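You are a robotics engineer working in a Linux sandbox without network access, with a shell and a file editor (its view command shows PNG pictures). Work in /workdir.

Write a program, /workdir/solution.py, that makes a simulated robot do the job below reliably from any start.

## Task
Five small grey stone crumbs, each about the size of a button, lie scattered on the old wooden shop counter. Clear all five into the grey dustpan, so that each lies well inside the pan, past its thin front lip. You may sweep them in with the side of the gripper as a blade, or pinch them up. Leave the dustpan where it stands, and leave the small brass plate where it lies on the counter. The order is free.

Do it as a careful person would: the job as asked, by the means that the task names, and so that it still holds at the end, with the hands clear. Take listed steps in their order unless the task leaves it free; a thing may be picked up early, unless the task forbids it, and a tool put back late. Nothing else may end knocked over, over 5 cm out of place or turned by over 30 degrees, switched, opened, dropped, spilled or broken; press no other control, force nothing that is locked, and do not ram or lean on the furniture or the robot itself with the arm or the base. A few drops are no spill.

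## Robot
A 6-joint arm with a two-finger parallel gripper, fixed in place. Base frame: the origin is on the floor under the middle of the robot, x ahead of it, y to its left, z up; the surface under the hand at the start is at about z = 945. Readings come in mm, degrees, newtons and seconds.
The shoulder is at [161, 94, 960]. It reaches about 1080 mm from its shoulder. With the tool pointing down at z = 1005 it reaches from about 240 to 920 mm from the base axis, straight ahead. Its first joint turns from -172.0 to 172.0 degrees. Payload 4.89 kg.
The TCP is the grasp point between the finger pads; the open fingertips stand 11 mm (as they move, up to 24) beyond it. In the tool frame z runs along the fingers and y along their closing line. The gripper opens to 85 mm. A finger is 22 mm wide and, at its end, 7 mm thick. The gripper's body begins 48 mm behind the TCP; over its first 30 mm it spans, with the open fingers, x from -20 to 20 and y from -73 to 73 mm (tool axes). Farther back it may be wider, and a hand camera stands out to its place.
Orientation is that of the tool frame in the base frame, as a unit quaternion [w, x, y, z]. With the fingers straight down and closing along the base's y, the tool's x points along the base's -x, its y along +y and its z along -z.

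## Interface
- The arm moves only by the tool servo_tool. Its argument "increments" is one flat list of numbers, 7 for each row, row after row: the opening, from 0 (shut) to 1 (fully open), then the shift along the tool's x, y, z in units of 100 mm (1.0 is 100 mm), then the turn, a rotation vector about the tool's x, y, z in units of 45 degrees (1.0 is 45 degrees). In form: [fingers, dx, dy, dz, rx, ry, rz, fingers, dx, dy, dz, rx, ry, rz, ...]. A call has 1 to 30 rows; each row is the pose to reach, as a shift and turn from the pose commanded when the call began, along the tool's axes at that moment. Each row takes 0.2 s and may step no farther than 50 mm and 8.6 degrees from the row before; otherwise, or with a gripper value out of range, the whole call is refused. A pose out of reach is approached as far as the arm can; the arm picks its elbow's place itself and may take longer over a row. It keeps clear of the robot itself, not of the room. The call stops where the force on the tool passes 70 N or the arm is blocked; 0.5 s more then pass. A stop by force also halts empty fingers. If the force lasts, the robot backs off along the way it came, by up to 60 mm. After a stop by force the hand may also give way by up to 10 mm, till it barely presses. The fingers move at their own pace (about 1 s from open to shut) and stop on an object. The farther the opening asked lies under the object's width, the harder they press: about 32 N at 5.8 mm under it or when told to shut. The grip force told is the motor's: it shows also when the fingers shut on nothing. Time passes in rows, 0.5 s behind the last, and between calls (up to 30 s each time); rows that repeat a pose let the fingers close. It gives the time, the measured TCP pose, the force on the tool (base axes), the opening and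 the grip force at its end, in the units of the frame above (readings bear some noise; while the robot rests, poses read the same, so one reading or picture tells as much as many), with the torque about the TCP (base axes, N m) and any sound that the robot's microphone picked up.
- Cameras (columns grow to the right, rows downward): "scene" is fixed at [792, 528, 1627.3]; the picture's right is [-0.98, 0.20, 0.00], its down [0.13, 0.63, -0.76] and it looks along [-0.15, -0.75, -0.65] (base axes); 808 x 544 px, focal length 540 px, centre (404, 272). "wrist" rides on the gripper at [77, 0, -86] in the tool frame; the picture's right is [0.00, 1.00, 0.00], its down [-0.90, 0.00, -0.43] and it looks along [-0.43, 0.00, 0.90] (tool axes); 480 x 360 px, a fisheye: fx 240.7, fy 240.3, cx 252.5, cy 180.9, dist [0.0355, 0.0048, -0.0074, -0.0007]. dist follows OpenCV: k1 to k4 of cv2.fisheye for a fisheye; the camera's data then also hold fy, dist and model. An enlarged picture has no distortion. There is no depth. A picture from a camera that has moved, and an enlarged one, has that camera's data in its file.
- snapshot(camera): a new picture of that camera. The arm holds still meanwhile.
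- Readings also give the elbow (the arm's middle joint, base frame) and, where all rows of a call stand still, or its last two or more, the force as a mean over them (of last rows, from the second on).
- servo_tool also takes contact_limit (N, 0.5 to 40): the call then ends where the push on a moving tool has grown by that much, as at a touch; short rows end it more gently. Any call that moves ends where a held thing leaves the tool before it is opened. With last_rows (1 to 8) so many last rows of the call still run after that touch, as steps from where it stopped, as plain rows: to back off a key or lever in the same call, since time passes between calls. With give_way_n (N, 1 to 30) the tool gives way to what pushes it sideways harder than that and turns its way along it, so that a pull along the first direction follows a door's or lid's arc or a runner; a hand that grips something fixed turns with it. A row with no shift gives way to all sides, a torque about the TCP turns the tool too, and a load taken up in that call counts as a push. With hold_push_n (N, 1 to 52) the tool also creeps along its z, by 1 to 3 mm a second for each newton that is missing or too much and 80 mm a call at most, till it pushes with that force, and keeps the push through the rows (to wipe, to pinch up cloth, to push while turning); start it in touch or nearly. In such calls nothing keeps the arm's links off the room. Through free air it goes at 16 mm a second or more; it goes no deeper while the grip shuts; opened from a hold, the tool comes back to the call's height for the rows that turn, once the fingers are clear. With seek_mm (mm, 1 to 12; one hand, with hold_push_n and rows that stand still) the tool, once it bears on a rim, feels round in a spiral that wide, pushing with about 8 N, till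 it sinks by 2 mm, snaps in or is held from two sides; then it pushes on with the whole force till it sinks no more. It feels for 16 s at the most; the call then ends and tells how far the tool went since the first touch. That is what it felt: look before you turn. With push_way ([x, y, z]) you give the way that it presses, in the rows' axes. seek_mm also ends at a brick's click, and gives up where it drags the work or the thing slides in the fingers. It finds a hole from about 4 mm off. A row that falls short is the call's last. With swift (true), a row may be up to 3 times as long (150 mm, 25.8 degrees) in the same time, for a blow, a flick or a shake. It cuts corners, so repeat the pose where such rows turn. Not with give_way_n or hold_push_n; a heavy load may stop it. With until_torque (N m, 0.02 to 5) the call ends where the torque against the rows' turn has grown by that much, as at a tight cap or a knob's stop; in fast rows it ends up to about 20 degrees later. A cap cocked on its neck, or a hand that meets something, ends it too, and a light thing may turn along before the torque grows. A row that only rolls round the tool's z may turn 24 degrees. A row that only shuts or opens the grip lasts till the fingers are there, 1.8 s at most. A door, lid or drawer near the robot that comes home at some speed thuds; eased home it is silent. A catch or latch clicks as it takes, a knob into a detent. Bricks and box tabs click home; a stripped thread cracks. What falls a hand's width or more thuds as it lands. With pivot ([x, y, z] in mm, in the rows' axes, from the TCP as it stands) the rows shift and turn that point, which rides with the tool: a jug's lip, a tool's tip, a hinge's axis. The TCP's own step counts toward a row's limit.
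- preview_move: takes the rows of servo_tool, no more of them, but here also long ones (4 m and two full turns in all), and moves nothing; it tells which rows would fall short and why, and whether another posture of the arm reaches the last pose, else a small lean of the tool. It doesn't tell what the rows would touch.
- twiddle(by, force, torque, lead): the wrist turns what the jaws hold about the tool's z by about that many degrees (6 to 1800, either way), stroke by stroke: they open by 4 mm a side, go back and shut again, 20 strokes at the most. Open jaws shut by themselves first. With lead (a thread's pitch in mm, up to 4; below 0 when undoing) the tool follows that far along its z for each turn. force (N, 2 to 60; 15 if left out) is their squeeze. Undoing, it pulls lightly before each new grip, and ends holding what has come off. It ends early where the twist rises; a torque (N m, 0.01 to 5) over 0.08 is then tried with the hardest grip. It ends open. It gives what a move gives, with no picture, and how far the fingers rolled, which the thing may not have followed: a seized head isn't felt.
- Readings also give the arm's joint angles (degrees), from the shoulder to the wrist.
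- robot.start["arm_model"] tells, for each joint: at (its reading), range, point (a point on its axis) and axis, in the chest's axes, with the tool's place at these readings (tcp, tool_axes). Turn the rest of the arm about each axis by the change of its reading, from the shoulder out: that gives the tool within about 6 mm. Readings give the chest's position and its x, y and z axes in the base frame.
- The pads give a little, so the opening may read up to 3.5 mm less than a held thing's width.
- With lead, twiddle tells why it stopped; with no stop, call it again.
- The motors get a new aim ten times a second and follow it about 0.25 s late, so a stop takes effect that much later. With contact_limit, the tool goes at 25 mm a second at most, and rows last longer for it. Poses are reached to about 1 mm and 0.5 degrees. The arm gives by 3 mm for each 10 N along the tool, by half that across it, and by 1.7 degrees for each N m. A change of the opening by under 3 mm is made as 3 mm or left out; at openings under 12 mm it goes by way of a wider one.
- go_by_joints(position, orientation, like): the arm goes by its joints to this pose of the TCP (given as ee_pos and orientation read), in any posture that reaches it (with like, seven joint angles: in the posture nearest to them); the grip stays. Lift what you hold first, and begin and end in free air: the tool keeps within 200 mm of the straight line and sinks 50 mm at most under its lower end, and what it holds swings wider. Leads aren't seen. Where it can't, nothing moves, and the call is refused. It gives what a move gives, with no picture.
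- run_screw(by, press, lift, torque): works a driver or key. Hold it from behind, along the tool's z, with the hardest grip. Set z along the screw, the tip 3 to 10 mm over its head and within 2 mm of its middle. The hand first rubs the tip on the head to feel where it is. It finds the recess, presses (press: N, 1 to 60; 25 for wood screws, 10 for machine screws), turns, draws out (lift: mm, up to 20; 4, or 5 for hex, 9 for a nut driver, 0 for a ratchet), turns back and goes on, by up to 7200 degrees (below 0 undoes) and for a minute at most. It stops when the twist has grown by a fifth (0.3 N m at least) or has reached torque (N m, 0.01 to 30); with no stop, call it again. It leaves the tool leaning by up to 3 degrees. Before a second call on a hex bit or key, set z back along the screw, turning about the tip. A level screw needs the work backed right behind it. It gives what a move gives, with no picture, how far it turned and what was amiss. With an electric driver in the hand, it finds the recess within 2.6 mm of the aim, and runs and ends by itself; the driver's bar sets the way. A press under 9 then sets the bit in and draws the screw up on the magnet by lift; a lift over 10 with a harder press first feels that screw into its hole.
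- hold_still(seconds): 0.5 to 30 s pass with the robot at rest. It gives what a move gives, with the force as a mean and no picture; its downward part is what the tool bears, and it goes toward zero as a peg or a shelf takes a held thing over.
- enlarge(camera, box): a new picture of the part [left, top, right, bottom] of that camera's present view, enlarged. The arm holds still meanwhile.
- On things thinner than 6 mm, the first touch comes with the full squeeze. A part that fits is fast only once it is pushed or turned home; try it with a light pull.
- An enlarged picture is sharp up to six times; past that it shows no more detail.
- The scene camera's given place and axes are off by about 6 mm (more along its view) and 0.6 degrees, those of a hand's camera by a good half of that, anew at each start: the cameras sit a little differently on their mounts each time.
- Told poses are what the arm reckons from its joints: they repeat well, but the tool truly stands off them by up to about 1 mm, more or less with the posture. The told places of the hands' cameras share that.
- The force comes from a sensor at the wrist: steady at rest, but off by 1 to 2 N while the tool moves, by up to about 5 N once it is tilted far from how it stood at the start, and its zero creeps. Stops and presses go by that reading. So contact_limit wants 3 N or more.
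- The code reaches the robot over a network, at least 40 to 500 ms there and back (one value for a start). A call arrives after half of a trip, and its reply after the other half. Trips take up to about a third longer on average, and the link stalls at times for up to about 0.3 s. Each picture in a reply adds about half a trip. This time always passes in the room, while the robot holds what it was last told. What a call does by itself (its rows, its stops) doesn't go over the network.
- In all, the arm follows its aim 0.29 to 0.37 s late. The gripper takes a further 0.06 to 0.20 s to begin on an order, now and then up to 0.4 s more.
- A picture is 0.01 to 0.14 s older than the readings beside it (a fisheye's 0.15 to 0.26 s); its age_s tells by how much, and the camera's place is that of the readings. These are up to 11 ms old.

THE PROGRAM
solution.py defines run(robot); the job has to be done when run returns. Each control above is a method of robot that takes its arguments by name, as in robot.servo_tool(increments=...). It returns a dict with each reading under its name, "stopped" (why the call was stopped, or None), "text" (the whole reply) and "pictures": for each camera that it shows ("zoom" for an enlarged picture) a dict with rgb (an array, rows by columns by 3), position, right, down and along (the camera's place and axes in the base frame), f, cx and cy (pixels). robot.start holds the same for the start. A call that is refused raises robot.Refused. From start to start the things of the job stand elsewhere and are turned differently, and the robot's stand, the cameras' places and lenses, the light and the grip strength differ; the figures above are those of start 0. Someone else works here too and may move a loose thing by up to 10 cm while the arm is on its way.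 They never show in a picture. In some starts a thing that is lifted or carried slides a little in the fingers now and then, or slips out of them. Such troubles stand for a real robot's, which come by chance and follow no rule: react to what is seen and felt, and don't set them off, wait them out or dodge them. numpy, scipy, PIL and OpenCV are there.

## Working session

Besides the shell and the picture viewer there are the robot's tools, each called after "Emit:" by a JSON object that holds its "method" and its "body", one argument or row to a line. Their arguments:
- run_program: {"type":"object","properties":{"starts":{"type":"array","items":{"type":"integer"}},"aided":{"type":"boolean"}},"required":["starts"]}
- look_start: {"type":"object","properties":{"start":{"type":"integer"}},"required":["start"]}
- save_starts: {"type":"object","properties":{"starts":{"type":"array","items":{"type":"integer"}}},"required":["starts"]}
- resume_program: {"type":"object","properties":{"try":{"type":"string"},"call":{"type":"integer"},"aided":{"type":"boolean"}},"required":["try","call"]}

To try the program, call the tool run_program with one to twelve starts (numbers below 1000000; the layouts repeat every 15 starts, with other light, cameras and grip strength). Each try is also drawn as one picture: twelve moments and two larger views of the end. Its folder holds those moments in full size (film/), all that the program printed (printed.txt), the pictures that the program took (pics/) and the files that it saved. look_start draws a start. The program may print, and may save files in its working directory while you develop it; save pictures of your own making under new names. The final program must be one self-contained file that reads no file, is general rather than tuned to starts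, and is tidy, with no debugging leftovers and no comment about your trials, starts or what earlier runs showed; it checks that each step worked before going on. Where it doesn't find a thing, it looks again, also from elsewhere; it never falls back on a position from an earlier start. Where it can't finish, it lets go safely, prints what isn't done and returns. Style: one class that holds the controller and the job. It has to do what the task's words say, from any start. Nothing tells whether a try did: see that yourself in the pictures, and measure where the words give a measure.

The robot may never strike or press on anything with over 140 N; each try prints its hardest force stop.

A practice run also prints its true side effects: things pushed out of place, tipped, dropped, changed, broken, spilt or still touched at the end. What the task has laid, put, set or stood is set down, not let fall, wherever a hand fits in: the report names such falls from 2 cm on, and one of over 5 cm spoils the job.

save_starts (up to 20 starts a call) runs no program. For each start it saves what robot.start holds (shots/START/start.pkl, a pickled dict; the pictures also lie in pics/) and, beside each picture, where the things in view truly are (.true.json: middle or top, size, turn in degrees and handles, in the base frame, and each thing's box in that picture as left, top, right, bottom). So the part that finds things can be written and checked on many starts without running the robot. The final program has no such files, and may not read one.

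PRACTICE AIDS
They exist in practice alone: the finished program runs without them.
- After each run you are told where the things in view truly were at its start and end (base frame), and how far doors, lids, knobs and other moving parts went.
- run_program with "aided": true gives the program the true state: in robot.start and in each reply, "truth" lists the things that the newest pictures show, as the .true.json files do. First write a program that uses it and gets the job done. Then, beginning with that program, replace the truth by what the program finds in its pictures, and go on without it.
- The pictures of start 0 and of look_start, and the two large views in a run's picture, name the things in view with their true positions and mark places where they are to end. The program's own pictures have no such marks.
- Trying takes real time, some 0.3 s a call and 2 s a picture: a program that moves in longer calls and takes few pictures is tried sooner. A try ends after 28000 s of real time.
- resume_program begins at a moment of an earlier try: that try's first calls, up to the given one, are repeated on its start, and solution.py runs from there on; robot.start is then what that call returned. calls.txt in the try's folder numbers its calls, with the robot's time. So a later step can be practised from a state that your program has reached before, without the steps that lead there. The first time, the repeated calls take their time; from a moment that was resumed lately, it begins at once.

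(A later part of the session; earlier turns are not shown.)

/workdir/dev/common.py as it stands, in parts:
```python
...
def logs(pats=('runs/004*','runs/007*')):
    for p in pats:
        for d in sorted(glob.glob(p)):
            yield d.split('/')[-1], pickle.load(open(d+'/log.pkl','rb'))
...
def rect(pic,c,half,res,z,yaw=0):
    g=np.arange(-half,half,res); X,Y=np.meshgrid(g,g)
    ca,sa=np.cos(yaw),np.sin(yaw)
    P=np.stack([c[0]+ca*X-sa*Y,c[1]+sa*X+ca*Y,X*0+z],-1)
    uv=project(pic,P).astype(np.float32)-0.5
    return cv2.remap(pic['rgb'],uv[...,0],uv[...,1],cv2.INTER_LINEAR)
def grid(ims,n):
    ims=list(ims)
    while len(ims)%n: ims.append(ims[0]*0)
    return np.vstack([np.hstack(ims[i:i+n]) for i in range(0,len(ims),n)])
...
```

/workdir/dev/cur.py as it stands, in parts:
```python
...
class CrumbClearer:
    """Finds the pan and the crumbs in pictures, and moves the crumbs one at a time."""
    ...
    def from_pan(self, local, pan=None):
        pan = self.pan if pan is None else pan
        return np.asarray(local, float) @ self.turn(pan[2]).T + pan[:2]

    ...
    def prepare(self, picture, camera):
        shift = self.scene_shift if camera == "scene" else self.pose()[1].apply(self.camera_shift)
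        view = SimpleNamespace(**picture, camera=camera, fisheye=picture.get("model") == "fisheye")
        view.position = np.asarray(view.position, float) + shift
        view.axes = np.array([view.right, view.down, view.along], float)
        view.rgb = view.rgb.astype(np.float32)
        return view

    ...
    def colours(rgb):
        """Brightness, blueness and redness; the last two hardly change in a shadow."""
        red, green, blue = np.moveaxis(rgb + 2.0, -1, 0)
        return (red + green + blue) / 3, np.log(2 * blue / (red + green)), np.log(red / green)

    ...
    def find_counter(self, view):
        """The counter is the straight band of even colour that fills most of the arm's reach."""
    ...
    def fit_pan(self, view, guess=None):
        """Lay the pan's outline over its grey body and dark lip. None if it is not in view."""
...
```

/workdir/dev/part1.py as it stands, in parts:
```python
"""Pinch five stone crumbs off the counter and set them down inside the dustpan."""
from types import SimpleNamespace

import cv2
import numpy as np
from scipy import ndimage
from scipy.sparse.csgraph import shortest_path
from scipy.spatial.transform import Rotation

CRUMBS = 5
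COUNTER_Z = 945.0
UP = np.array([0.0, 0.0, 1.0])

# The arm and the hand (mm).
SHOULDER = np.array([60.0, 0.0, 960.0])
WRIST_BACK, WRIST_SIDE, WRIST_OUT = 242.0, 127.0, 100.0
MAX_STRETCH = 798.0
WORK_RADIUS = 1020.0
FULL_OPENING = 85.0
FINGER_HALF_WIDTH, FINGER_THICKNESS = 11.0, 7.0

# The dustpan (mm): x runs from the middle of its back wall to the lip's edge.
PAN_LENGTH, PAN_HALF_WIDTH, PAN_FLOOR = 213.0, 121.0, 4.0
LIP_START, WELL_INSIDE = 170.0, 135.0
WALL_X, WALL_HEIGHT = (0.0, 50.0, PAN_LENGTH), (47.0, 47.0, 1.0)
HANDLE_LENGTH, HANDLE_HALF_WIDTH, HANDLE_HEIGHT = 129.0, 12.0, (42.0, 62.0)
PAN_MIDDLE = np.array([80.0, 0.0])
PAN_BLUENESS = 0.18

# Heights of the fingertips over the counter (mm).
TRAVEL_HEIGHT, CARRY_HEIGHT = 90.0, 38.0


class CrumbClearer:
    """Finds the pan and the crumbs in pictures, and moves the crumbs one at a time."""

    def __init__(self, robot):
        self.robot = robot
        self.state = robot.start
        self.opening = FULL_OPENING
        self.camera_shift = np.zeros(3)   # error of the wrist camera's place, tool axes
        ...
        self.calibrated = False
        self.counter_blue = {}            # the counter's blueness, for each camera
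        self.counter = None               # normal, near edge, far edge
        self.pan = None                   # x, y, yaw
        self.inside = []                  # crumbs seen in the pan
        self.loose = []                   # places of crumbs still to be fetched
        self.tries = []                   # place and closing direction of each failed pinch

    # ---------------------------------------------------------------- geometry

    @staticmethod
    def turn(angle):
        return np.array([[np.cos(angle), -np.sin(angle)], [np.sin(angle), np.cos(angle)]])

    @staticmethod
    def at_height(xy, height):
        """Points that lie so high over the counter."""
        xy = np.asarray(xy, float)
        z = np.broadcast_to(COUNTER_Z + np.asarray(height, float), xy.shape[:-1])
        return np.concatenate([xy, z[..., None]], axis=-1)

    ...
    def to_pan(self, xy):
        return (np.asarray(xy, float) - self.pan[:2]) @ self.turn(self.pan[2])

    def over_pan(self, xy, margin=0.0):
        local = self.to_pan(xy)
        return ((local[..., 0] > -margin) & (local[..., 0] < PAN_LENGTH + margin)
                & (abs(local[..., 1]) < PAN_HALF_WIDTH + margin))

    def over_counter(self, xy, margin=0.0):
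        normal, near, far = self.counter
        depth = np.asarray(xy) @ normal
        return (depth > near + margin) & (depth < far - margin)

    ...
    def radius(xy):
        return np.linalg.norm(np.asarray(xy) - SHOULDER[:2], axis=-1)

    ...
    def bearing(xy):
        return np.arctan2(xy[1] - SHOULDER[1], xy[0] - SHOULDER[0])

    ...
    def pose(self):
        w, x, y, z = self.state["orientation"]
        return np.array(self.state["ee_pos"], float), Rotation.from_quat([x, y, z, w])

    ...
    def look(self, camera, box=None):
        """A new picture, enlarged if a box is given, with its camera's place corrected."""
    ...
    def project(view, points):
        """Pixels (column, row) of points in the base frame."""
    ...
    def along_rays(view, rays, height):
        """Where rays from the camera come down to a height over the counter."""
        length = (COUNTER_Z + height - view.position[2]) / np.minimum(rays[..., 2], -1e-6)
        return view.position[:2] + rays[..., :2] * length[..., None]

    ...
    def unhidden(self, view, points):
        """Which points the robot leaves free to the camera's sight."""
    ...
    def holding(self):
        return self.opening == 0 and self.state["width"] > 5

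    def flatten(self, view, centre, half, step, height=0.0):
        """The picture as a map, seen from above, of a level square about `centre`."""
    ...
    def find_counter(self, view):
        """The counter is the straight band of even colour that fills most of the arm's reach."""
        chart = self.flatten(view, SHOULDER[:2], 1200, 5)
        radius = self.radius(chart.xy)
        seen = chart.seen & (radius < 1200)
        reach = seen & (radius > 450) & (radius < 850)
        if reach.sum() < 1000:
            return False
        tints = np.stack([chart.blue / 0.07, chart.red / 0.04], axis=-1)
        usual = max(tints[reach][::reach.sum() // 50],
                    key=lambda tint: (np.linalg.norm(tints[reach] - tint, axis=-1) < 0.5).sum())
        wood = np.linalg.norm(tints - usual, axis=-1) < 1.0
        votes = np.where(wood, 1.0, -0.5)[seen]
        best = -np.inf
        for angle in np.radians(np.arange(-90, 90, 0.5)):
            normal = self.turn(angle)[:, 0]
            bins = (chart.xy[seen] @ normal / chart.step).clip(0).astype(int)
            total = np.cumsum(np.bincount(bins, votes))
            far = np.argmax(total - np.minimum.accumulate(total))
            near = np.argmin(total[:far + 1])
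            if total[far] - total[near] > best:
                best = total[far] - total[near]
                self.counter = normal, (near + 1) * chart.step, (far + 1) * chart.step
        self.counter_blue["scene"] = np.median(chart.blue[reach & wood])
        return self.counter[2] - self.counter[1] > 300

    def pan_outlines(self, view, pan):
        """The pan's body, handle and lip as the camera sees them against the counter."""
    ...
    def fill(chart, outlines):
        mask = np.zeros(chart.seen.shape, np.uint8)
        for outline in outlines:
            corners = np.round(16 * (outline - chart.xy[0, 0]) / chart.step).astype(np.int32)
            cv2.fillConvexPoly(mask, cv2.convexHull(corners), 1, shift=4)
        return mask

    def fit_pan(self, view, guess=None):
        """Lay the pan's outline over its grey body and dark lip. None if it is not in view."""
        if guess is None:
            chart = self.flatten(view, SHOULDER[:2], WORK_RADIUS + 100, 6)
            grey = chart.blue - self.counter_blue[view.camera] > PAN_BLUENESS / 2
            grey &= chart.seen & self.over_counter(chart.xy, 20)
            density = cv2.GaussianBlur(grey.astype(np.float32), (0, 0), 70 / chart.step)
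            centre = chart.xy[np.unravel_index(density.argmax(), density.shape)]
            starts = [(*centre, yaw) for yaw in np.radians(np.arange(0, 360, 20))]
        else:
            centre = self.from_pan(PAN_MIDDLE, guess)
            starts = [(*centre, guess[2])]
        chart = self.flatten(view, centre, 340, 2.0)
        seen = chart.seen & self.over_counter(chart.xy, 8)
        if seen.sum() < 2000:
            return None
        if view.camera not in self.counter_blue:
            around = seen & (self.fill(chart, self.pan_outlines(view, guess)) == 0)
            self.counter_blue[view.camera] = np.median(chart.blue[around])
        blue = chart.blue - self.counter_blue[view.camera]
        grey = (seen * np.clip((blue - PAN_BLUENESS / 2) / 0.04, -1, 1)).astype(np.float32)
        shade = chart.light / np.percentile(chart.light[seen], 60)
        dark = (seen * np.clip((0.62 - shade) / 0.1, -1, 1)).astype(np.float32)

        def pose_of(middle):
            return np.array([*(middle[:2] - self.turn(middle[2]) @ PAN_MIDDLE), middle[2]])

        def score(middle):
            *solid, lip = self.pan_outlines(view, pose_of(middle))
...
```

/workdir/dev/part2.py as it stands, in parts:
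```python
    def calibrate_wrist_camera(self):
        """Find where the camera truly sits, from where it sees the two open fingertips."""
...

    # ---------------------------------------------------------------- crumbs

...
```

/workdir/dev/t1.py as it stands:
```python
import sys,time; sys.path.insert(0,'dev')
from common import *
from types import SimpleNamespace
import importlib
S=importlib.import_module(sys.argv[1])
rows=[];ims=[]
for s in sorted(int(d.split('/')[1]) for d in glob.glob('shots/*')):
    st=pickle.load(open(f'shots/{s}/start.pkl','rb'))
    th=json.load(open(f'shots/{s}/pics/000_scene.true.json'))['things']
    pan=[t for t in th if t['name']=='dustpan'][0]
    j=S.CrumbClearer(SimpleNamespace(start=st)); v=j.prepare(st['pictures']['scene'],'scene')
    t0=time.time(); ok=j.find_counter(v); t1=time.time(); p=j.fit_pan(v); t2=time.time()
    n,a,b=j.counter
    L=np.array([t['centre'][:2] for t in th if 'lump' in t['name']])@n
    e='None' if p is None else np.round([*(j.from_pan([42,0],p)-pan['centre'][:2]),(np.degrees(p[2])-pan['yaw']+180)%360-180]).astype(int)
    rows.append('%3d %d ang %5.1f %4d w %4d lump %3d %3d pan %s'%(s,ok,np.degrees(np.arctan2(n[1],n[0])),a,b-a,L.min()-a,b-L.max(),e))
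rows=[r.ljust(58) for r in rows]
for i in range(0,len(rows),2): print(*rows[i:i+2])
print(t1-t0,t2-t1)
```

View /workdir/dev/a.png

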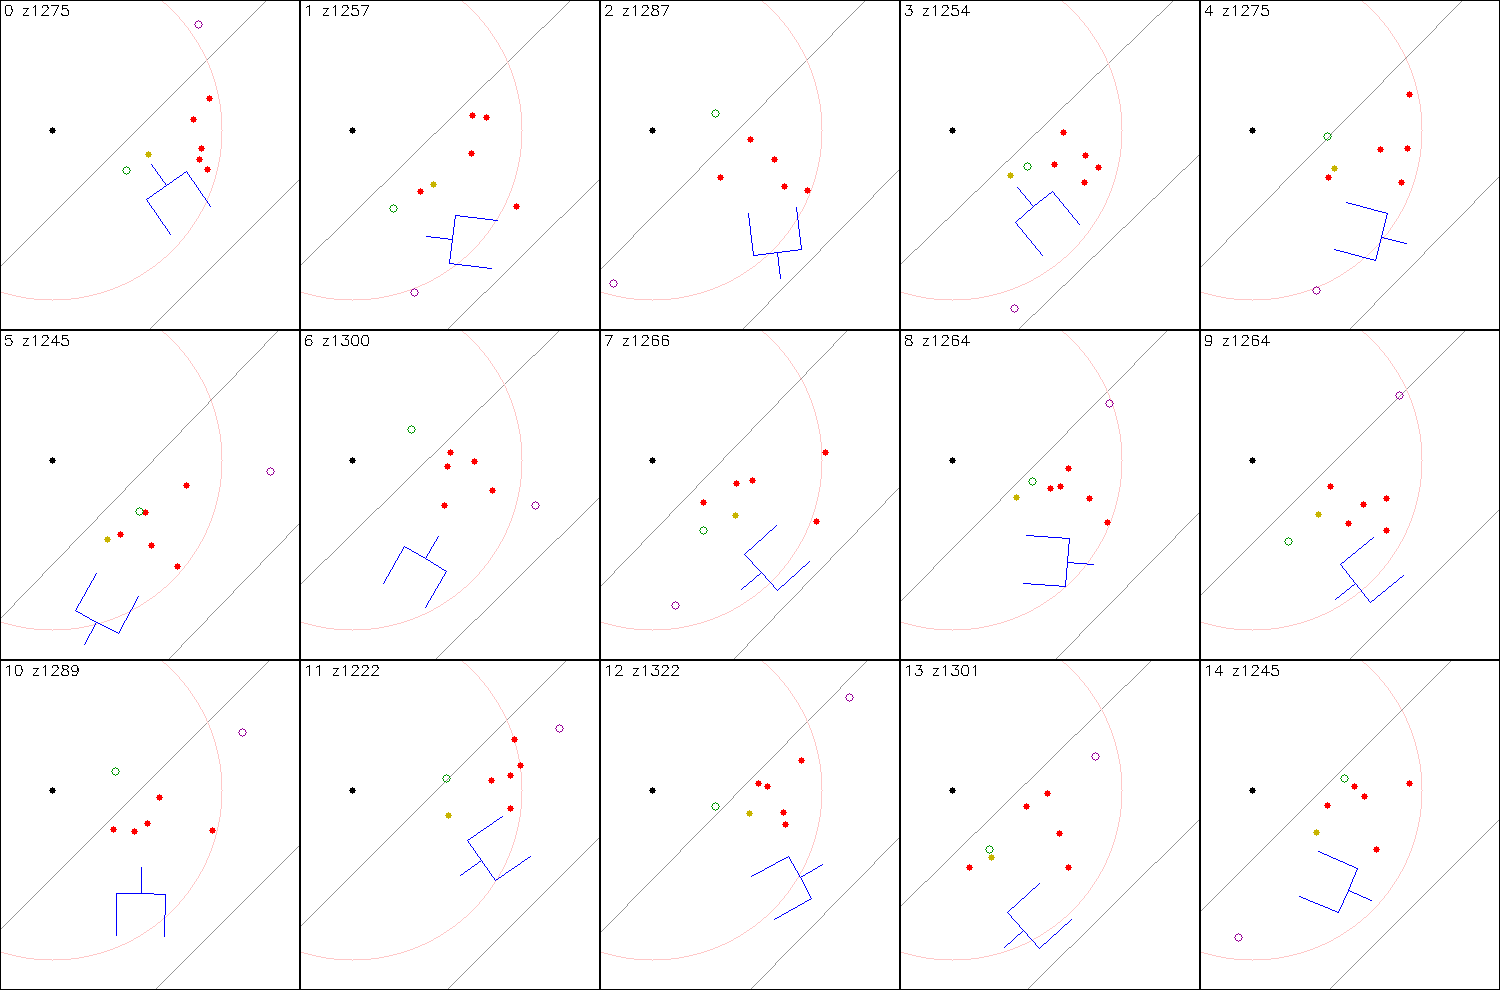

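```bash
cd /workdir; cat > dev/t3.py <<'E'
import sys; sys.path.insert(0,'dev')
from common import *
from types import SimpleNamespace
import cur as S
ims=[];bl=[]
for n,L in logs(('runs/004*',)):
    s=int(n.split('start')[1]); st=pickle.load(open(f'shots/{s}/start.pkl','rb'))
    j=S.CrumbClearer(SimpleNamespace(start=st)); v=j.prepare(st['pictures']['scene'],'scene')
    j.find_counter(v); j.pan=j.fit_pan(v)
    P=[e for e in L if e[0]=='pan']
    for tag,pic,tr,ee,q,w in P:
        j.state=dict(st,ee_pos=ee,orientation=q,width=w)
        v=j.prepare(pic,'wrist'); j.pan=j.fit_pan(v,j.pan)
        c=j.from_pan([106,0]); im=rect(pic,c,170,1.0,952,j.pan[2]); ims.append(im)
        b=j.colours(cv2.GaussianBlur(im.astype(np.float32),(0,0),1.5))[1]-j.counter_blue['wrist']
        bl.append(cv2.applyColorMap(np.uint8(np.clip((b+0.1)/0.4,0,1)*255),cv2.COLORMAP_JET)[:,:,::-1])
cv2.imwrite('dev/a.png',grid(ims+bl,4)[:,:,::-1])
E
python3 dev/t3.py
```

```text
(no output)
```

View /workdir/dev/a.png

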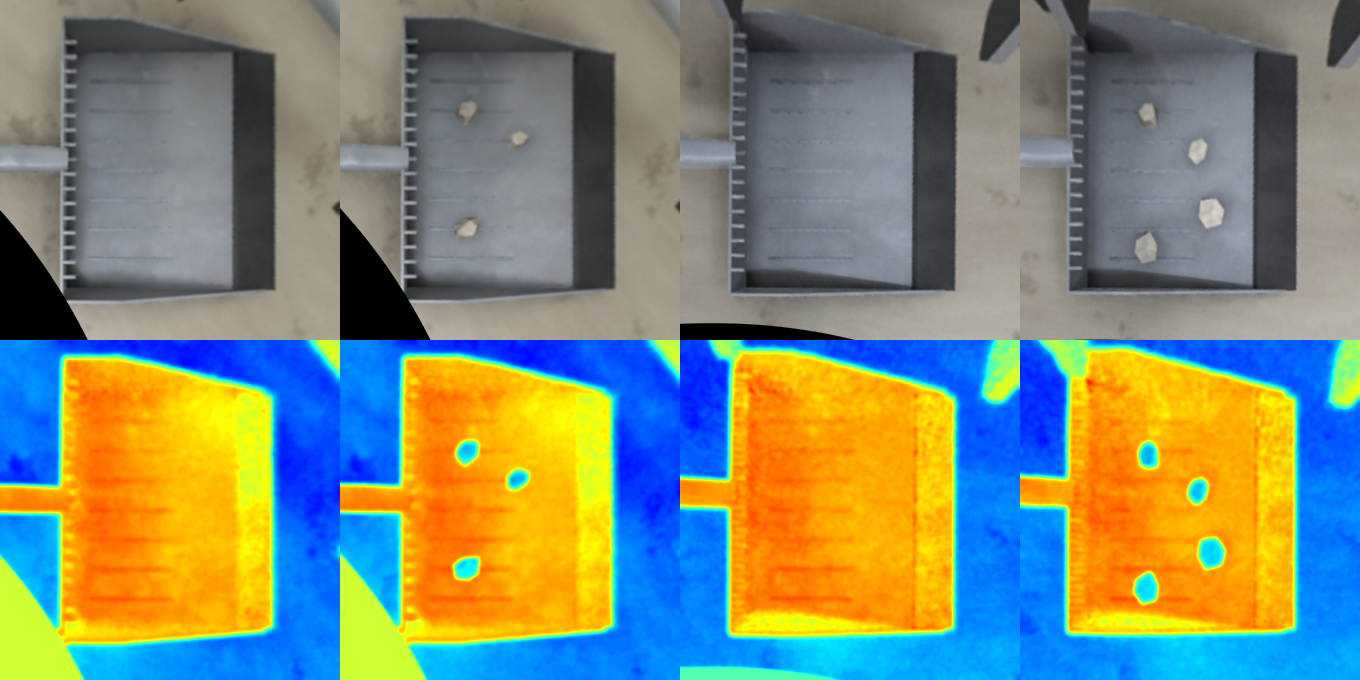

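```bash
cd /workdir; grep -rho "held thing[^']\{0,60\}" runs/*/printed.txt | sort | uniq -c | head -5; grep -rh "touch\|contact" runs/004_start1/printed.txt | head -2 | cut -c1-250
python3 - <<'E'
import re
p1=open('dev/part1.py').read()
p2=open('dev/part2.py').read()
head='''"""Pinch five stone crumbs off the counter and set them down inside the dustpan."""
from itertools import product
from types import SimpleNamespace

import cv2
import numpy as np
from scipy import ndimage
from scipy.sparse.csgraph import shortest_path
from scipy.spatial.transform import Rotation

CRUMBS = 5
CRUMB_HEIGHT, CRUMB_MAX_LENGTH = 12.0, 44.0
COUNTER_Z = 945.0
UP = np.array([0.0, 0.0, 1.0])

# The arm and the hand (mm).
SHOULDER = np.array([60.0, 0.0, 960.0])
WRIST_BACK, WRIST_SIDE, WRIST_OUT = 242.0, 127.0, 100.0
MAX_STRETCH = 795.0
WORK_RADIUS = 1000.0
FULL_OPENING, OPENING_SPARE = 85.0, 14.0
FINGER_HALF_WIDTH, FINGER_THICKNESS, TIP_LENGTH = 11.0, 7.0, 24.0
ROWS_PER_CALL, TURN_PER_ROW = 24, np.radians(7)

# The dustpan (mm): x runs from the middle of its back wall to the lip's edge.
PAN_LENGTH, PAN_HALF_WIDTH, PAN_FLOOR = 213.0, 121.0, 4.0
LIP_START, WELL_INSIDE = 170.0, 135.0
WALL_X, WALL_HEIGHT = (0.0, 50.0, PAN_LENGTH), (47.0, 47.0, 1.0)
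HANDLE_LENGTH, HANDLE_HALF_WIDTH, HANDLE_HEIGHT = 129.0, 12.0, (42.0, 62.0)
PAN_MIDDLE = np.array([80.0, 0.0])
PAN_BLUENESS = 0.18

# How far the fingertips stay from a place that the wrist camera looks at (mm).
CLOSE_LOOK, PAN_LOOK, WIDE_LOOK = 85.0, 180.0, 215.0
# A crumb is carried just clear of what lies below, so that a slip is no real fall (mm).
CARRY_CLEARANCE = 13.0

# How crisp a crumb's edges are at least, in units of the picture's grain.
FAINT, CLEAR = 11.0, 15.0
MAX_FETCHES, MAX_PINCHES_AT_A_PLACE = 60, 12


class CrumbClearer:
    """Finds the pan and the crumbs in pictures, and moves the crumbs one at a time.

    A posture of the hand is the array (x, y, z of the TCP, yaw, lean).
    """

    def __init__(self, robot):
        self.robot = robot
        self.state = robot.start
        self.opening = FULL_OPENING
        self.camera_shift = np.zeros(3)   # error of the wrist camera's place, tool axes
        self.scene_shift = np.zeros(3)    # error of the scene camera's place, base axes
        self.calibrated = False
        self.home = self.present_posture()
        self.first_pose = self.pose()
        self.first_views = {camera: self.prepare(picture, camera)
                            for camera, picture in robot.start["pictures"].items()}
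        self.counter_blue = {}            # the counter's blueness, for each camera
        self.counter = None               # normal, near edge, far edge
        self.pan = None                   # x, y, yaw
        self.brass = np.empty((0, 2))     # points of the brass plate
        self.inside = []                  # crumbs seen well inside the pan
        self.loose = []                   # crumbs still to be fetched, the next one last
        self.bare = []                    # places that proved to hold no crumb
        self.failures = []                # place and yaw of each failed pinch

'''
body=p1[p1.index('    # ---------------------------------------------------------------- geometry'):]
open('dev/A.py','w').write(head+body.rstrip()+'\n'+p2[:p2.index('    # ---------------------------------------------------------------- crumbs')].rstrip()+'\n')
E
cat > dev/B.py <<'E'

    # ---------------------------------------------------------------- crumbs

    @staticmethod
    def crumb_of(points, peak=0.0):
        """A crumb's outline, middle, length and width from points on its edges."""
        outline = cv2.convexHull(points.astype(np.float32))[:, 0].astype(float)
        angles = np.radians(np.arange(0, 180, 10))
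        directions = np.stack([np.cos(angles), np.sin(angles)])
        spans = outline @ directions
        middles, sizes = (spans.max(axis=0) + spans.min(axis=0)) / 2, np.ptp(spans, axis=0)
        return SimpleNamespace(outline=outline, xy=2 * (directions * middles).mean(axis=1),
                               length=sizes.max(), width=sizes.min(),
                               axis=directions[:, sizes.argmax()], peak=peak)

    def crumbs_of(self, points, peak):
        """One crumb, or two that touch, or none if the points have another shape."""
        crumbs = [self.crumb_of(points, peak)]
        whole = crumbs[0]
        if whole.length > CRUMB_MAX_LENGTH and whole.width > 15 and peak > 2 * FAINT:
            ahead = (points - whole.xy) @ whole.axis > 0
            crumbs = [self.crumb_of(half, peak) for half in (points[ahead], points[~ahead])]
        return [crumb for crumb in crumbs
                if crumb.width > 8 and 13 < crumb.length <= CRUMB_MAX_LENGTH]

    @staticmethod
    def crispness(view, free):
        """The strength of sharp edges at each pixel, in units of the grain nearby."""
        level = np.log(view.rgb.mean(axis=-1) + 20)
        detail = cv2.GaussianBlur(level, (0, 0), 1.2) - cv2.GaussianBlur(level, (0, 0), 3.6)
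        edges = np.hypot(cv2.Sobel(detail, -1, 1, 0), cv2.Sobel(detail, -1, 0, 1))
        grain = ndimage.percentile_filter(edges[::8, ::8], 35, size=17)
        grain = np.maximum(grain, 0.7 * np.percentile(edges[free], 35))
        return edges / (cv2.resize(grain, edges.shape[::-1]) + 1e-4)

    def stone_on_pan(self, view, xy, free, pixel):
        """Pixels over the pan that are neither its grey floor nor its dark lip."""
        floor = free & self.over_pan(xy, -4)
        if floor.sum() * pixel ** 2 < 300:
            return np.zeros_like(floor)
        light, blue, _ = self.colours(cv2.GaussianBlur(view.rgb, (0, 0), 1.0 / pixel))
        stone = (floor & (blue - self.counter_blue[view.camera] < 0.6 * PAN_BLUENESS)
                 & (light > 0.6 * np.median(light[free])))
        core = ndimage.distance_transform_edt(stone) > 4.5 / pixel
        return core if not core.any() else stone & (ndimage.distance_transform_edt(~core) < 6.5 / pixel)

    def find_crumbs(self, view):
        """The crumbs in an enlarged picture; the wrist camera also notes the brass plate.

        Crumbs have the counter's colour, but crisp edges; stains and shadows are blurred.
        """
        rays = self.rays(view, *np.indices(view.rgb.shape[:2])[::-1])
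        xy = self.along_rays(view, rays, 4.0)
        xy = self.along_rays(view, rays, 4.0 + PAN_FLOOR * self.over_pan(xy))
        free = self.unhidden(view, self.at_height(xy, 4.0)) & self.over_counter(xy, -10)
        if free.sum() < 5000:
            return []
        middle = self.at_height(np.median(xy[free], axis=0), 0.0)
        pixel = np.linalg.norm(middle - view.position) / view.f
        blue = self.colours(cv2.GaussianBlur(view.rgb, (0, 0), 2.0))[1] - self.counter_blue[view.camera]
        wood = ndimage.binary_erosion(free & (blue > -0.17) & (blue < 0.11), iterations=6)
        edges = wood * self.crispness(view, free)
        if view.camera == "wrist":
            brass = ndimage.binary_opening(free & (blue < -0.25), iterations=2)
            self.brass = np.vstack([self.brass, xy[brass][::20]])
            edges[self.stone_on_pan(view, xy, free, pixel)] = 3 * FAINT

        labels, count = ndimage.label(edges > 4.2, np.ones((3, 3)))
        strong = ndimage.maximum(edges, labels, np.arange(count + 1)) > 6.5
        lines = (strong & (np.bincount(labels.ravel()) > 12))[labels] & (labels > 0)
        groups, _ = ndimage.label(ndimage.distance_transform_edt(~lines) < 2.5 / pixel)
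        crumbs = []
        for number in np.unique(groups[lines]):
            group = lines & (groups == number)
            peak = np.percentile(edges[group], 95)
            parts, _ = ndimage.label(group & (edges > 0.27 * peak), np.ones((3, 3)))
            crisp = (np.bincount(parts.ravel()) > 12)[parts] & (parts > 0)
            if peak > FAINT and crisp.sum() * pixel > 60:
                crumbs += self.crumbs_of(xy[crisp], peak)
        return crumbs

    def crumbs_about(self, xy, half):
        """The crumbs in the wrist camera's enlarged picture of the place about `xy`."""
        (tcp, tool), (first_tcp, first_tool) = self.pose(), self.first_pose
        lens = self.first_views["wrist"]
        point = first_tcp + (first_tool * tool.inv()).apply(self.at_height(xy, 0.0) - tcp)
        size = np.array(lens.rgb.shape[1::-1])
        reach = min(lens.f * np.arctan2(half, np.linalg.norm(point - lens.position)), size.min() / 2)
        centre = np.clip(self.project(lens, point), reach, size - reach)
        return self.find_crumbs(self.look("wrist", [*(centre - reach), *(centre + reach)]))

    def is_inside(self, xy, depth=WELL_INSIDE):
        return self.over_pan(xy) and self.to_pan(xy)[0] < depth

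    def note(self, crumbs):
        """Put crumbs on the list to fetch, in place of earlier sightings of them."""
        for crumb in crumbs:
            self.loose = [other for other in self.loose if np.linalg.norm(other.xy - crumb.xy) > 18]
            self.loose.append(crumb)

    def worth_a_visit(self, crumbs):
        """Those crumbs of a distant look that are to be fetched, the surest last."""
        return sorted((crumb for crumb in crumbs
                       if crumb.peak > CLEAR and self.radius(crumb.xy) < WORK_RADIUS
                       and not self.is_inside(crumb.xy)
                       and len(self.failed_yaws(crumb.xy)) < MAX_PINCHES_AT_A_PLACE
                       and all(np.linalg.norm(crumb.xy - xy) > 15 for xy in self.bare)),
                      key=lambda crumb: crumb.peak)

    def failed_yaws(self, xy):
        return np.array([yaw for place, yaw in self.failures if np.linalg.norm(place - xy) < 25])

    # ---------------------------------------------------------------- moving

    @staticmethod
    def tool_frame(yaw, lean):
        """Fingers down, closing across `yaw`; a lean points them ahead, for more reach."""
        return Rotation.from_euler("ZY", [yaw, np.pi - lean])

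    def posture(self, xy, height, yaw, lean, back=0.0):
        """The fingertips so high over a place, and then drawn back along the tool."""
        tips = self.at_height(xy, height + FINGER_HALF_WIDTH * np.sin(lean))
        tcp = tips - (TIP_LENGTH + back) * self.tool_frame(yaw, lean).apply(UP)
        return np.array([*tcp, yaw, lean])

    def present_posture(self):
        tcp, tool = self.pose()
        closing, along = tool.apply([[0, 1, 0], UP])
        swing = np.arctan2(-closing[0], closing[1]) - self.bearing(tcp)
        yaw = self.bearing(tcp) + (swing + np.pi) % (2 * np.pi) - np.pi
        return np.array([*tcp, yaw, np.arctan2(along[:2] @ self.turn(yaw)[:, 0], -along[2])])

    def fingertips(self):
        """The place of the fingertips and the height of their lowest corner."""
        tcp, tool = self.pose()
        tips = tcp + tool.apply([0, 0, TIP_LENGTH])
        return tips[:2], tips[2] - COUNTER_Z - abs(tool.apply([FINGER_HALF_WIDTH, 0, 0])[2])

    def stretch(self, posture):
        """How far upper arm and forearm have to span for a posture."""
        along = self.tool_frame(*posture[3:]).apply(UP)
        wrist = posture[:3] - WRIST_BACK * along - SHOULDER
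        aside = np.arcsin(min(WRIST_SIDE / np.hypot(*wrist[:2]), 1.0))
        outward, sideways = self.turn(np.arctan2(wrist[1], wrist[0]) - aside).T
        offset = np.cross(along, [*sideways, 0.0])
        joint = wrist - WRIST_OUT * offset / np.linalg.norm(offset)
        return np.hypot(joint[:2] @ outward, joint[2])

    def lean_for(self, xy, yaw, stations, least=0.0, most=36.0):
        """The least lean that reaches each (height, back) station over a place, or None."""
        for lean in np.radians(np.arange(least, most, 1.5)):
            if all(self.stretch(self.posture(xy, height, yaw, lean, back)) < MAX_STRETCH
                   for height, back in stations):
                return lean
        return None

    def move(self, posture, step=40.0, **options):
        """Go straight to a posture. False after a touch, a lost crumb or a short fall."""
        held = self.holding()
        for _ in range(5):
            here, (tcp, tool) = self.present_posture(), self.pose()
            change = posture - here
            count = 1 + int(max(np.linalg.norm(change[:3]) / step,
                                np.linalg.norm(change[3:]) / TURN_PER_ROW))
            rows = []
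            for between in np.linspace(here, posture, count + 1)[1:ROWS_PER_CALL + 1]:
                shift = tool.inv().apply(between[:3] - tcp) / 100
                turn = (tool.inv() * self.tool_frame(*between[3:])).as_rotvec() / (np.pi / 4)
                rows += [self.opening / FULL_OPENING, *shift.tolist(), *turn.tolist()]
            self.state = self.robot.servo_tool(increments=rows, **options)
            stopped = self.state["stopped"]
            if (held and not self.holding()) or (stopped and "left the tool" not in stopped):
                return False
            if not stopped and count <= ROWS_PER_CALL:
                break
        return np.linalg.norm(self.pose()[0] - posture[:3]) < 6

    def rise(self, distance, **options):
        return self.move(self.present_posture() + [0, 0, distance, 0, 0], **options)

    def set_opening(self, opening):
        self.opening = float(min(opening, FULL_OPENING))
        self.state = self.robot.servo_tool(increments=[self.opening / FULL_OPENING] + [0.0] * 6)

    def withdraw(self):
        """Draw the hand back along the fingers until it is clear of the pan."""
        posture, (_, height) = self.present_posture(), self.fingertips()
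        if height < CLOSE_LOOK - 15:
            posture[:3] -= (CLOSE_LOOK - height) * self.pose()[1].apply(UP)
            self.move(posture)

    def hover(self, xy, distance, least_lean=0.0):
        """Bring the open hand over a place, to look at it."""
        normal, _, far = self.counter
        xy = xy - normal * max(xy @ normal - far + 130, 0)
        yaw = self.bearing(xy)
        lean = self.lean_for(xy, yaw, [(0, distance)], least_lean, 48)
        self.withdraw()
        self.opening = FULL_OPENING
        return lean is not None and self.move(self.posture(xy, 0, yaw, lean, distance))

    # ---------------------------------------------------------------- searching

    def work_area(self, spacing, margin=0.0):
        """A grid of places on the counter within the arm's reach."""
        normal, near, far = self.counter
        grid = np.array(list(product(np.arange(near + margin, far - margin, spacing),
                                     np.arange(-WORK_RADIUS, WORK_RADIUS, spacing))))
        places = grid @ [normal, [-normal[1], normal[0]]]
        return places[(self.radius(places) > 300) & (self.radius(places) < WORK_RADIUS)]

    def find_pan(self):
        """Find the counter and the pan, with the hand swung aside if they are hidden."""
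        for swing in np.radians([0, 25, -25]):
            xy = SHOULDER[:2] + self.turn(swing) @ (self.home[:2] - SHOULDER[:2])
            if swing or self.pan is not None:
                self.withdraw()
                self.move(np.array([*xy, self.home[2], self.home[3] + swing, self.home[4]]))
            for camera in ("scene", "wrist"):
                view = self.look(camera)
                pan = self.fit_pan(view) if self.counter or self.find_counter(view) else None
                if pan is not None:
                    self.pan = pan
                    return True
        return False

    def scan_scene(self):
        """Go over the counter in overlapping enlargements of the scene camera."""
        lens = self.first_views["scene"]
        size = np.array(lens.rgb.shape[1::-1])
        pixels = self.project(lens, self.at_height(self.work_area(25), 0.0))
        found = []
        for tile in product(range(5), repeat=2):
            corner = size * tile * 3 / 16
            if (abs(pixels - corner - size / 8) < size * 3 / 32).all(axis=1).any():
                found += self.find_crumbs(self.look("scene", [*corner, *(corner + size / 4)]))
        self.note(self.worth_a_visit(crumb for crumb in found if not self.over_pan(crumb.xy)))
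        self.loose = self.loose[len(self.inside) - CRUMBS - 2:]

    def look_around(self, xy):
        if self.hover(xy, WIDE_LOOK):
            self.note(self.worth_a_visit(self.crumbs_about(xy, 150)))

    def look_in_pan(self):
        """Measure the pan from above and count what lies in it. False if it is not there."""
        middle = self.from_pan([PAN_LENGTH / 2, 0])
        if not self.hover(middle, PAN_LOOK, least_lean=15):
            return False
        pan = self.fit_pan(self.look("wrist"), self.pan)
        if pan is None:
            return False
        self.pan = pan
        crumbs = self.crumbs_about(middle, 180)
        self.inside = [crumb for crumb in crumbs if self.is_inside(crumb.xy)]
        self.loose = [crumb for crumb in self.loose if not self.over_pan(crumb.xy)]
        self.note(self.worth_a_visit(crumbs))
        return True

    def check_pan(self):
        return self.look_in_pan() or (self.find_pan() and self.look_in_pan())

    def take_stock(self):
        """Find everything from afar, then set those places right by a close look at the pan."""
        if not self.find_pan():
            return False
        self.scan_scene()
        seen_from_afar, rough = list(self.loose), self.from_pan(PAN_MIDDLE)
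        if not self.check_pan():
            return False
        shift = self.from_pan(PAN_MIDDLE) - rough
        if np.linalg.norm(shift) < 45:
            self.scene_shift[:2] = shift
            normal, near, far = self.counter
            self.counter = normal, near + shift @ normal, far + shift @ normal
            for crumb in seen_from_afar:
                crumb.xy, crumb.outline = crumb.xy + shift, crumb.outline + shift
        sightings, self.loose = self.loose, []
        self.note(sightings)
        return True

    def searches(self):
        """Ever more thorough looks for missing crumbs; it yields after each of them."""
        for _ in range(2):
            self.check_pan()
            self.scan_scene()
            yield True
            self.move(self.home)
            self.scan_scene()
            yield True
            places = list(self.work_area(210, margin=90))
            while places:
                here = self.fingertips()[0]
                self.look_around(places.pop(np.linalg.norm(places - here, axis=1).argmin()))
                yield True
            self.bare.clear()

    # ---------------------------------------------------------------- planning

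    def pan_height(self, xy, margin):
        """The greatest height of the pan within `margin` of each place."""
        x, y = np.moveaxis(self.to_pan(xy), -1, 0)
        body = self.over_pan(xy, margin)
        wall = body & ((x < margin) | (abs(y) > PAN_HALF_WIDTH - margin))
        handle = (x > -HANDLE_LENGTH - margin) & (x < margin + 5) & (abs(y) < HANDLE_HALF_WIDTH + margin)
        return np.max([wall * np.interp(x - margin, WALL_X, WALL_HEIGHT),
                       handle * HANDLE_HEIGHT[1]], axis=0)

    def hand_fits(self, posture, opening):
        """Whether the hand stays clear of the pan's walls and handle, and of the room's wall."""
        finger = opening / 2 + FINGER_THICKNESS
        # Height over the fingertips, extent along the tool's x, half extent along its y.
        layers = ((3, -11, 11, finger), (20, -11, 11, finger + 1), (43, -14, 14, finger + 24),
                  (62, -20, 20, 73), (92, -45, 105, 73))
        local = np.concatenate([
            list(product(np.linspace(front, rear, 5), np.linspace(-half, half, 19), [TIP_LENGTH - up]))
            for up, front, rear, half in layers])
        points = posture[:3] + self.tool_frame(*posture[3:]).apply(local)
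        normal, _, far = self.counter
        return ((points[:, 2] > COUNTER_Z + self.pan_height(points[:, :2], 5)).all()
                and (points[:, :2] @ normal).max() < far - 35)

    def neighbours(self, crumb):
        """Points of the brass plate and of all other crumbs."""
        return np.vstack([self.brass] + [other.outline for other in self.loose + self.inside
                                         if np.linalg.norm(other.xy - crumb.xy) > 10])

    def plan_grasp(self, crumb, yaws):
        """The best pinch: across the crumb's width, upright, clear, and unlike failed ones."""
        floor = PAN_FLOOR * self.over_pan(crumb.xy)
        stations = [(CRUMB_HEIGHT + CARRY_CLEARANCE, 0), (0, CLOSE_LOOK)]
        others, failed = self.neighbours(crumb), self.failed_yaws(crumb.xy)
        grasps = []
        for yaw in yaws:
            turn = self.turn(yaw)
            across = (crumb.outline - crumb.xy) @ turn[:, 1]
            opening = np.ptp(across) + OPENING_SPARE
            lean = self.lean_for(crumb.xy, yaw, stations)
            if lean is None:
                continue
            low_corner = min(25 * lean, 5)    # leaning pads reach lowest at their near corner
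            for offset in (0, -5, 5, -10, 10):
                xy = crumb.xy + turn @ [low_corner + offset, (across.max() + across.min()) / 2]
                lean = self.lean_for(xy, yaw, stations)
                if lean is None or not self.hand_fits(self.posture(xy, floor, yaw, lean), opening):
                    continue
                gaps = abs((others - xy) @ turn) - [FINGER_HALF_WIDTH, opening / 2 + FINGER_THICKNESS]
                crowding = 5 - gaps.max(axis=1).min(initial=5)
                likeness = np.exp(-(np.sin(yaw - failed) / 0.35) ** 2).sum()
                cost = opening + 25 * lean + 0.4 * abs(offset) + 2 * crowding + 7 * likeness
                grasps.append(SimpleNamespace(xy=xy, yaw=yaw, lean=lean, opening=opening,
                                              floor=floor, cost=cost))
                break
        return min(grasps, key=lambda grasp: grasp.cost, default=None)

    def plan_slide(self, crumb):
        """A clear shift along the counter that brings a far crumb nearer, or None."""
        others = self.neighbours(crumb)
        for swerve in np.radians([0, 25, -25, 50, -50]):
            shift = -75 * self.turn(self.bearing(crumb.xy) + swerve)[:, 0]
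            way = crumb.xy + np.linspace(0.3, 1, 6)[:, None] * shift
            if (self.over_counter(way, 60).all() and not self.over_pan(way, 40).any()
                    and not self.pan_height(way, 50).any()
                    and np.linalg.norm(others[:, None] - way, axis=-1).min(initial=99) > 32):
                return shift
        return None

    def plan_set_down(self):
        """A free spot deep in the pan, where the hand fits and need hardly lean."""
        opening = self.state["width"] + OPENING_SPARE
        spots = []
        for x, y, twist in product(range(50, 115, 10), range(-75, 76, 15), np.radians([0, 45, -45])):
            xy = self.from_pan([x, y])
            yaw = self.bearing(xy) + twist
            room = min([np.linalg.norm(crumb.xy - xy) for crumb in self.inside + self.loose] + [50])
            spots.append(SimpleNamespace(xy=xy, yaw=yaw, cost=0.15 * x + 0.03 * abs(y)
                                         + 3 * abs(twist) - 2 * room))
        best = None
        for spot in sorted(spots, key=lambda spot: spot.cost):
            if best is not None and spot.cost > best.cost:
                break
            spot.lean = self.lean_for(spot.xy, spot.yaw, [(35, 0), (0, CLOSE_LOOK)])
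            if spot.lean is not None and self.hand_fits(
                    self.posture(spot.xy, PAN_FLOOR - 2, spot.yaw, spot.lean), opening + 6):
                spot.cost += 30 * spot.lean
                if best is None or spot.cost < best.cost:
                    best = spot
        return best

    def carry_height(self, first, last):
        """How high the fingertips have to be on the straight way between two places."""
        way = np.linspace(first, last, 3 + int(np.linalg.norm(last - first) / 20))[1:]
        over_crumbs = CRUMB_HEIGHT + PAN_FLOOR * self.over_pan(way, 20).any()
        return max(over_crumbs, self.pan_height(way, 30).max()) + CARRY_CLEARANCE

    def plan_route(self, spot):
        """Postures to the spot by a low way: round the handle and the walls, in by the front."""
        here = self.present_posture()
        stops = [SimpleNamespace(xy=self.fingertips()[0], yaw=here[3], lean=here[4]), spot]
        for xy in self.from_pan(list(product((-172, -45, 165, 195, 250), (-165, -75, 0, 75, 165)))):
            lean = self.lean_for(xy, self.bearing(xy), [(40, 0)], most=28)
            if lean is not None and self.over_counter(xy, 35) and self.hand_fits(
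                    self.posture(xy, 25, self.bearing(xy), lean), self.state["width"]):
                stops.append(SimpleNamespace(xy=xy, yaw=self.bearing(xy), lean=lean))
        heights = np.array([[self.carry_height(a.xy, b.xy) for b in stops] for a in stops])
        lengths = np.array([[np.linalg.norm(a.xy - b.xy) for b in stops] for a in stops])
        _, before = shortest_path(30 + lengths + 0.9 * (heights - CRUMB_HEIGHT - CARRY_CLEARANCE) ** 2,
                                  indices=0, return_predecessors=True)
        route, last = [], 1
        while last != 0:
            first = before[last]
            route[:0] = [self.posture(stop.xy, heights[first, last], stop.yaw, stop.lean)
                         for stop in (stops[first], stops[last])]
            last = first
        return route

    # ---------------------------------------------------------------- the job

    def approach(self, xy):
        """Hover over the crumb near `xy`, ready to pinch it. None if there is none to take."""
        if not self.hover(xy, CLOSE_LOOK):
            return None
        if not self.calibrated:
            self.calibrate_wrist_camera()
        grasp = None
        for _ in range(4):
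            crumbs = [crumb for crumb in self.crumbs_about(xy, 80)
                      if not self.is_inside(crumb.xy, WELL_INSIDE - 15)]
            self.note(self.worth_a_visit(crumbs))
            crumbs = [crumb for crumb in crumbs
                      if np.linalg.norm(crumb.xy - xy) < (80 if crumb.peak > CLEAR else 30)]
            if not crumbs:
                return None
            crumb = min(crumbs, key=lambda crumb: np.linalg.norm(crumb.xy - xy))
            self.loose = [other for other in self.loose if np.linalg.norm(other.xy - crumb.xy) > 25]
            if grasp is not None and np.linalg.norm(crumb.xy - xy) < 6:
                return crumb, self.plan_grasp(crumb, [grasp.yaw]) or grasp
            xy = crumb.xy
            grasp = self.plan_grasp(crumb, self.bearing(xy) + np.radians(np.arange(-90, 90, 7.5)))
            if grasp is None or len(self.failed_yaws(xy)) >= MAX_PINCHES_AT_A_PLACE:
                self.bare.append(xy)
                return None
            self.opening = grasp.opening
            if not self.move(self.posture(grasp.xy, 0, grasp.yaw, grasp.lean, CLOSE_LOOK)):
                return None
        return None

    def feel_down(self, place, floor):
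        """Lower the fingertips onto the surface. False if they meet something higher."""
        if not self.move(self.posture(place.xy, floor + CRUMB_HEIGHT + 3, place.yaw, place.lean)):
            return False
        self.move(self.posture(place.xy, floor - 5, place.yaw, place.lean), contact_limit=3)
        return self.fingertips()[1] < floor + 4.5

    def pinch(self, crumb, grasp):
        """Pinch the crumb and lift it. One that is too far for a good hold is drawn nearer."""
        self.opening = grasp.opening
        too_far = grasp.lean > np.radians(5) and len(self.failed_yaws(crumb.xy)) % 2 == 1
        slide = self.plan_slide(crumb) if too_far else None
        if self.feel_down(grasp, grasp.floor):
            if grasp.floor:
                self.rise(2.0)    # fingers that press on the pan would drag it as they shut
            self.set_opening(0)
            if self.holding() and slide is not None:
                self.move(self.present_posture() + [*slide, 1.5, 0, 0], step=12)
                crumb = self.crumb_of(crumb.outline + self.fingertips()[0] - grasp.xy, crumb.peak)
            elif self.holding() and self.rise(CRUMB_HEIGHT + CARRY_CLEARANCE + 2, step=12):
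                return True
            self.let_go()
        self.failures.append((grasp.xy, grasp.yaw))
        self.note([crumb])
        return False

    def let_go(self):
        """Set down what the hand holds right where it is, and open the fingers a little."""
        if self.holding():
            self.rise(-self.fingertips()[1] - 3, contact_limit=3)
            self.rise(2.0)
            self.set_opening(self.state["width"] + OPENING_SPARE)
        self.withdraw()

    def follow_pan(self):
        """Make sure by the scene camera that the pan still stands where it stood."""
        pan = self.fit_pan(self.look("scene"), self.pan)
        if pan is not None and np.linalg.norm(pan[:2] - self.pan[:2]) > 30:
            self.pan = pan

    def carry(self):
        """Carry the held crumb low over the counter to a free spot in the pan."""
        self.follow_pan()
        spot = self.plan_set_down()
        if spot is not None:
            for posture in self.plan_route(spot):
                far_enough = np.linalg.norm(posture[:3] - self.pose()[0]) > 2.5
                if far_enough and not self.move(posture, step=30):
                    break

    def fetch(self, xy):
        """Take the crumb near `xy` to the pan, and see where it has ended up."""
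        found = self.approach(xy)
        if found is None:
            self.bare.append(xy)
            self.look_around(xy)
        elif self.pinch(*found):
            self.carry()
            place = self.fingertips()[0]
            self.let_go()
            if self.over_pan(place, 60):
                self.check_pan()
            if not self.over_pan(place, -30):
                self.bare = [xy for xy in self.bare if np.linalg.norm(xy - place) > 150]
                self.look_around(place)

    def clear_crumbs(self):
        searches, fetches = self.searches(), 0
        while len(self.inside) < CRUMBS and fetches < MAX_FETCHES:
            if self.loose:
                before = len(self.inside)
                self.fetch(self.loose.pop().xy)
                fetches += 1
                if len(self.inside) > before:
                    searches = self.searches()
            elif not next(searches, False):
                break

    def run(self):
        try:
            if self.take_stock():
                self.clear_crumbs()
            else:
                print("Not done: the dustpan was not found.")
        except self.robot.Refused as refusal:
            print(f"The robot refused a call: {refusal}")
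        self.let_go()
        if len(self.inside) < CRUMBS:
            print(f"Not done: {CRUMBS - len(self.inside)} of the crumbs are not in the pan.")
        else:
            print("All five crumbs lie inside the dustpan.")


def run(robot):
    CrumbClearer(robot).run()
E
python3 - <<'E'
s=open('/workdir/dev/A.py').read()
s=s.replace('''        self.counter_blue["scene"] = np.median(chart.blue[reach & wood])
        return self.counter[2] - self.counter[1] > 300
''','''        if band[2] - band[1] > 300:
            self.counter = band
            self.counter_blue[view.camera] = np.median(chart.blue[reach & wood])
        return self.counter is not None
''').replace("self.counter = normal, (near + 1)","band = normal, (near + 1)").replace("        best = -np.inf\n        for angle","        best, band = -np.inf, None\n        for angle")
s=s.replace('''        if view.camera not in self.counter_blue:
            around = seen & (self.fill(chart, self.pan_outlines(view, guess)) == 0)
            self.counter_blue[view.camera] = np.median(chart.blue[around])
        blue = chart.blue - self.counter_blue[view.camera]
''','''        blue = chart.blue - self.counter_blue[view.camera]
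''')
s=s.replace('''        if guess is None:
            chart = self.flatten(view, SHOULDER[:2], WORK_RADIUS + 100, 6)
            grey = chart.blue - self.counter_blue[view.camera] > PAN_BLUENESS / 2
            grey &= chart.seen & self.over_counter(chart.xy, 20)
''','''        chart = self.flatten(view, SHOULDER[:2], WORK_RADIUS + 100, 6)
        seen = chart.seen & self.over_counter(chart.xy, 20)
        if view.camera not in self.counter_blue:
            if seen.sum() < 2000:
                return None
            self.counter_blue[view.camera] = np.median(chart.blue[seen])
        if guess is None:
            grey = seen & (chart.blue - self.counter_blue[view.camera] > PAN_BLUENESS / 2)
''')
open('/workdir/dev/A.py','w').write(s)
E
cat dev/A.py dev/B.py > dev/cur.py; python3 dev/t1.py cur | tail -8
```

```text
      1 held thing left the tool; the commanded pose is  t 10.0 str 530 [-16.9
      1 held thing left the tool; the commanded pose is  t 114.5 str 665 [-32.
      1 held thing left the tool; the commanded pose is  t 115.8 str 509 [-32.
      1 held thing left the tool; the commanded pose is  t 123.3 str 509 [-32.
      1 held thing left the tool; the commanded pose is  t 129.1 str 528 [-16.
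 26 1 ang -45.5  355 w  770 lump  74 462 pan [ 17 -24  -1]  27 1 ang -45.5  335 w  740 lump  55 442 pan [ 5 23  0]   
 28 1 ang -45.0  285 w  740 lump  78 297 pan [-10   7   0]  29 1 ang -45.0  300 w  740 lump  63 345 pan [ 7 -1  0]   
 30 1 ang -44.5  355 w  740 lump 139 357 pan [7 3 1]        31 1 ang -44.5  350 w  755 lump  71 210 pan [ -9 -23   1]
 32 1 ang -45.5  340 w  750 lump  78 287 pan [-7 -2  0]     33 1 ang -44.0  345 w  765 lump 109 408 pan [  4 -16   0]
 34 1 ang -45.0  345 w  750 lump 126 339 pan [ 1 -7  1]     35 1 ang -44.5  370 w  765 lump 179 272 pan [-28 -10   1]
 36 1 ang -45.0  295 w  755 lump  67 404 pan [ 3 -6  0]     37 1 ang -45.5  300 w  740 lump  73 202 pan [ -9 -14  -1]
 38 1 ang -44.0  340 w  755 lump 151 274 pan [-7 -5  2]     39 1 ang -45.5  350 w  745 lump  60 330 pan [ 1 -6  0]   
0.4477553367614746 0.19724059104919434
```

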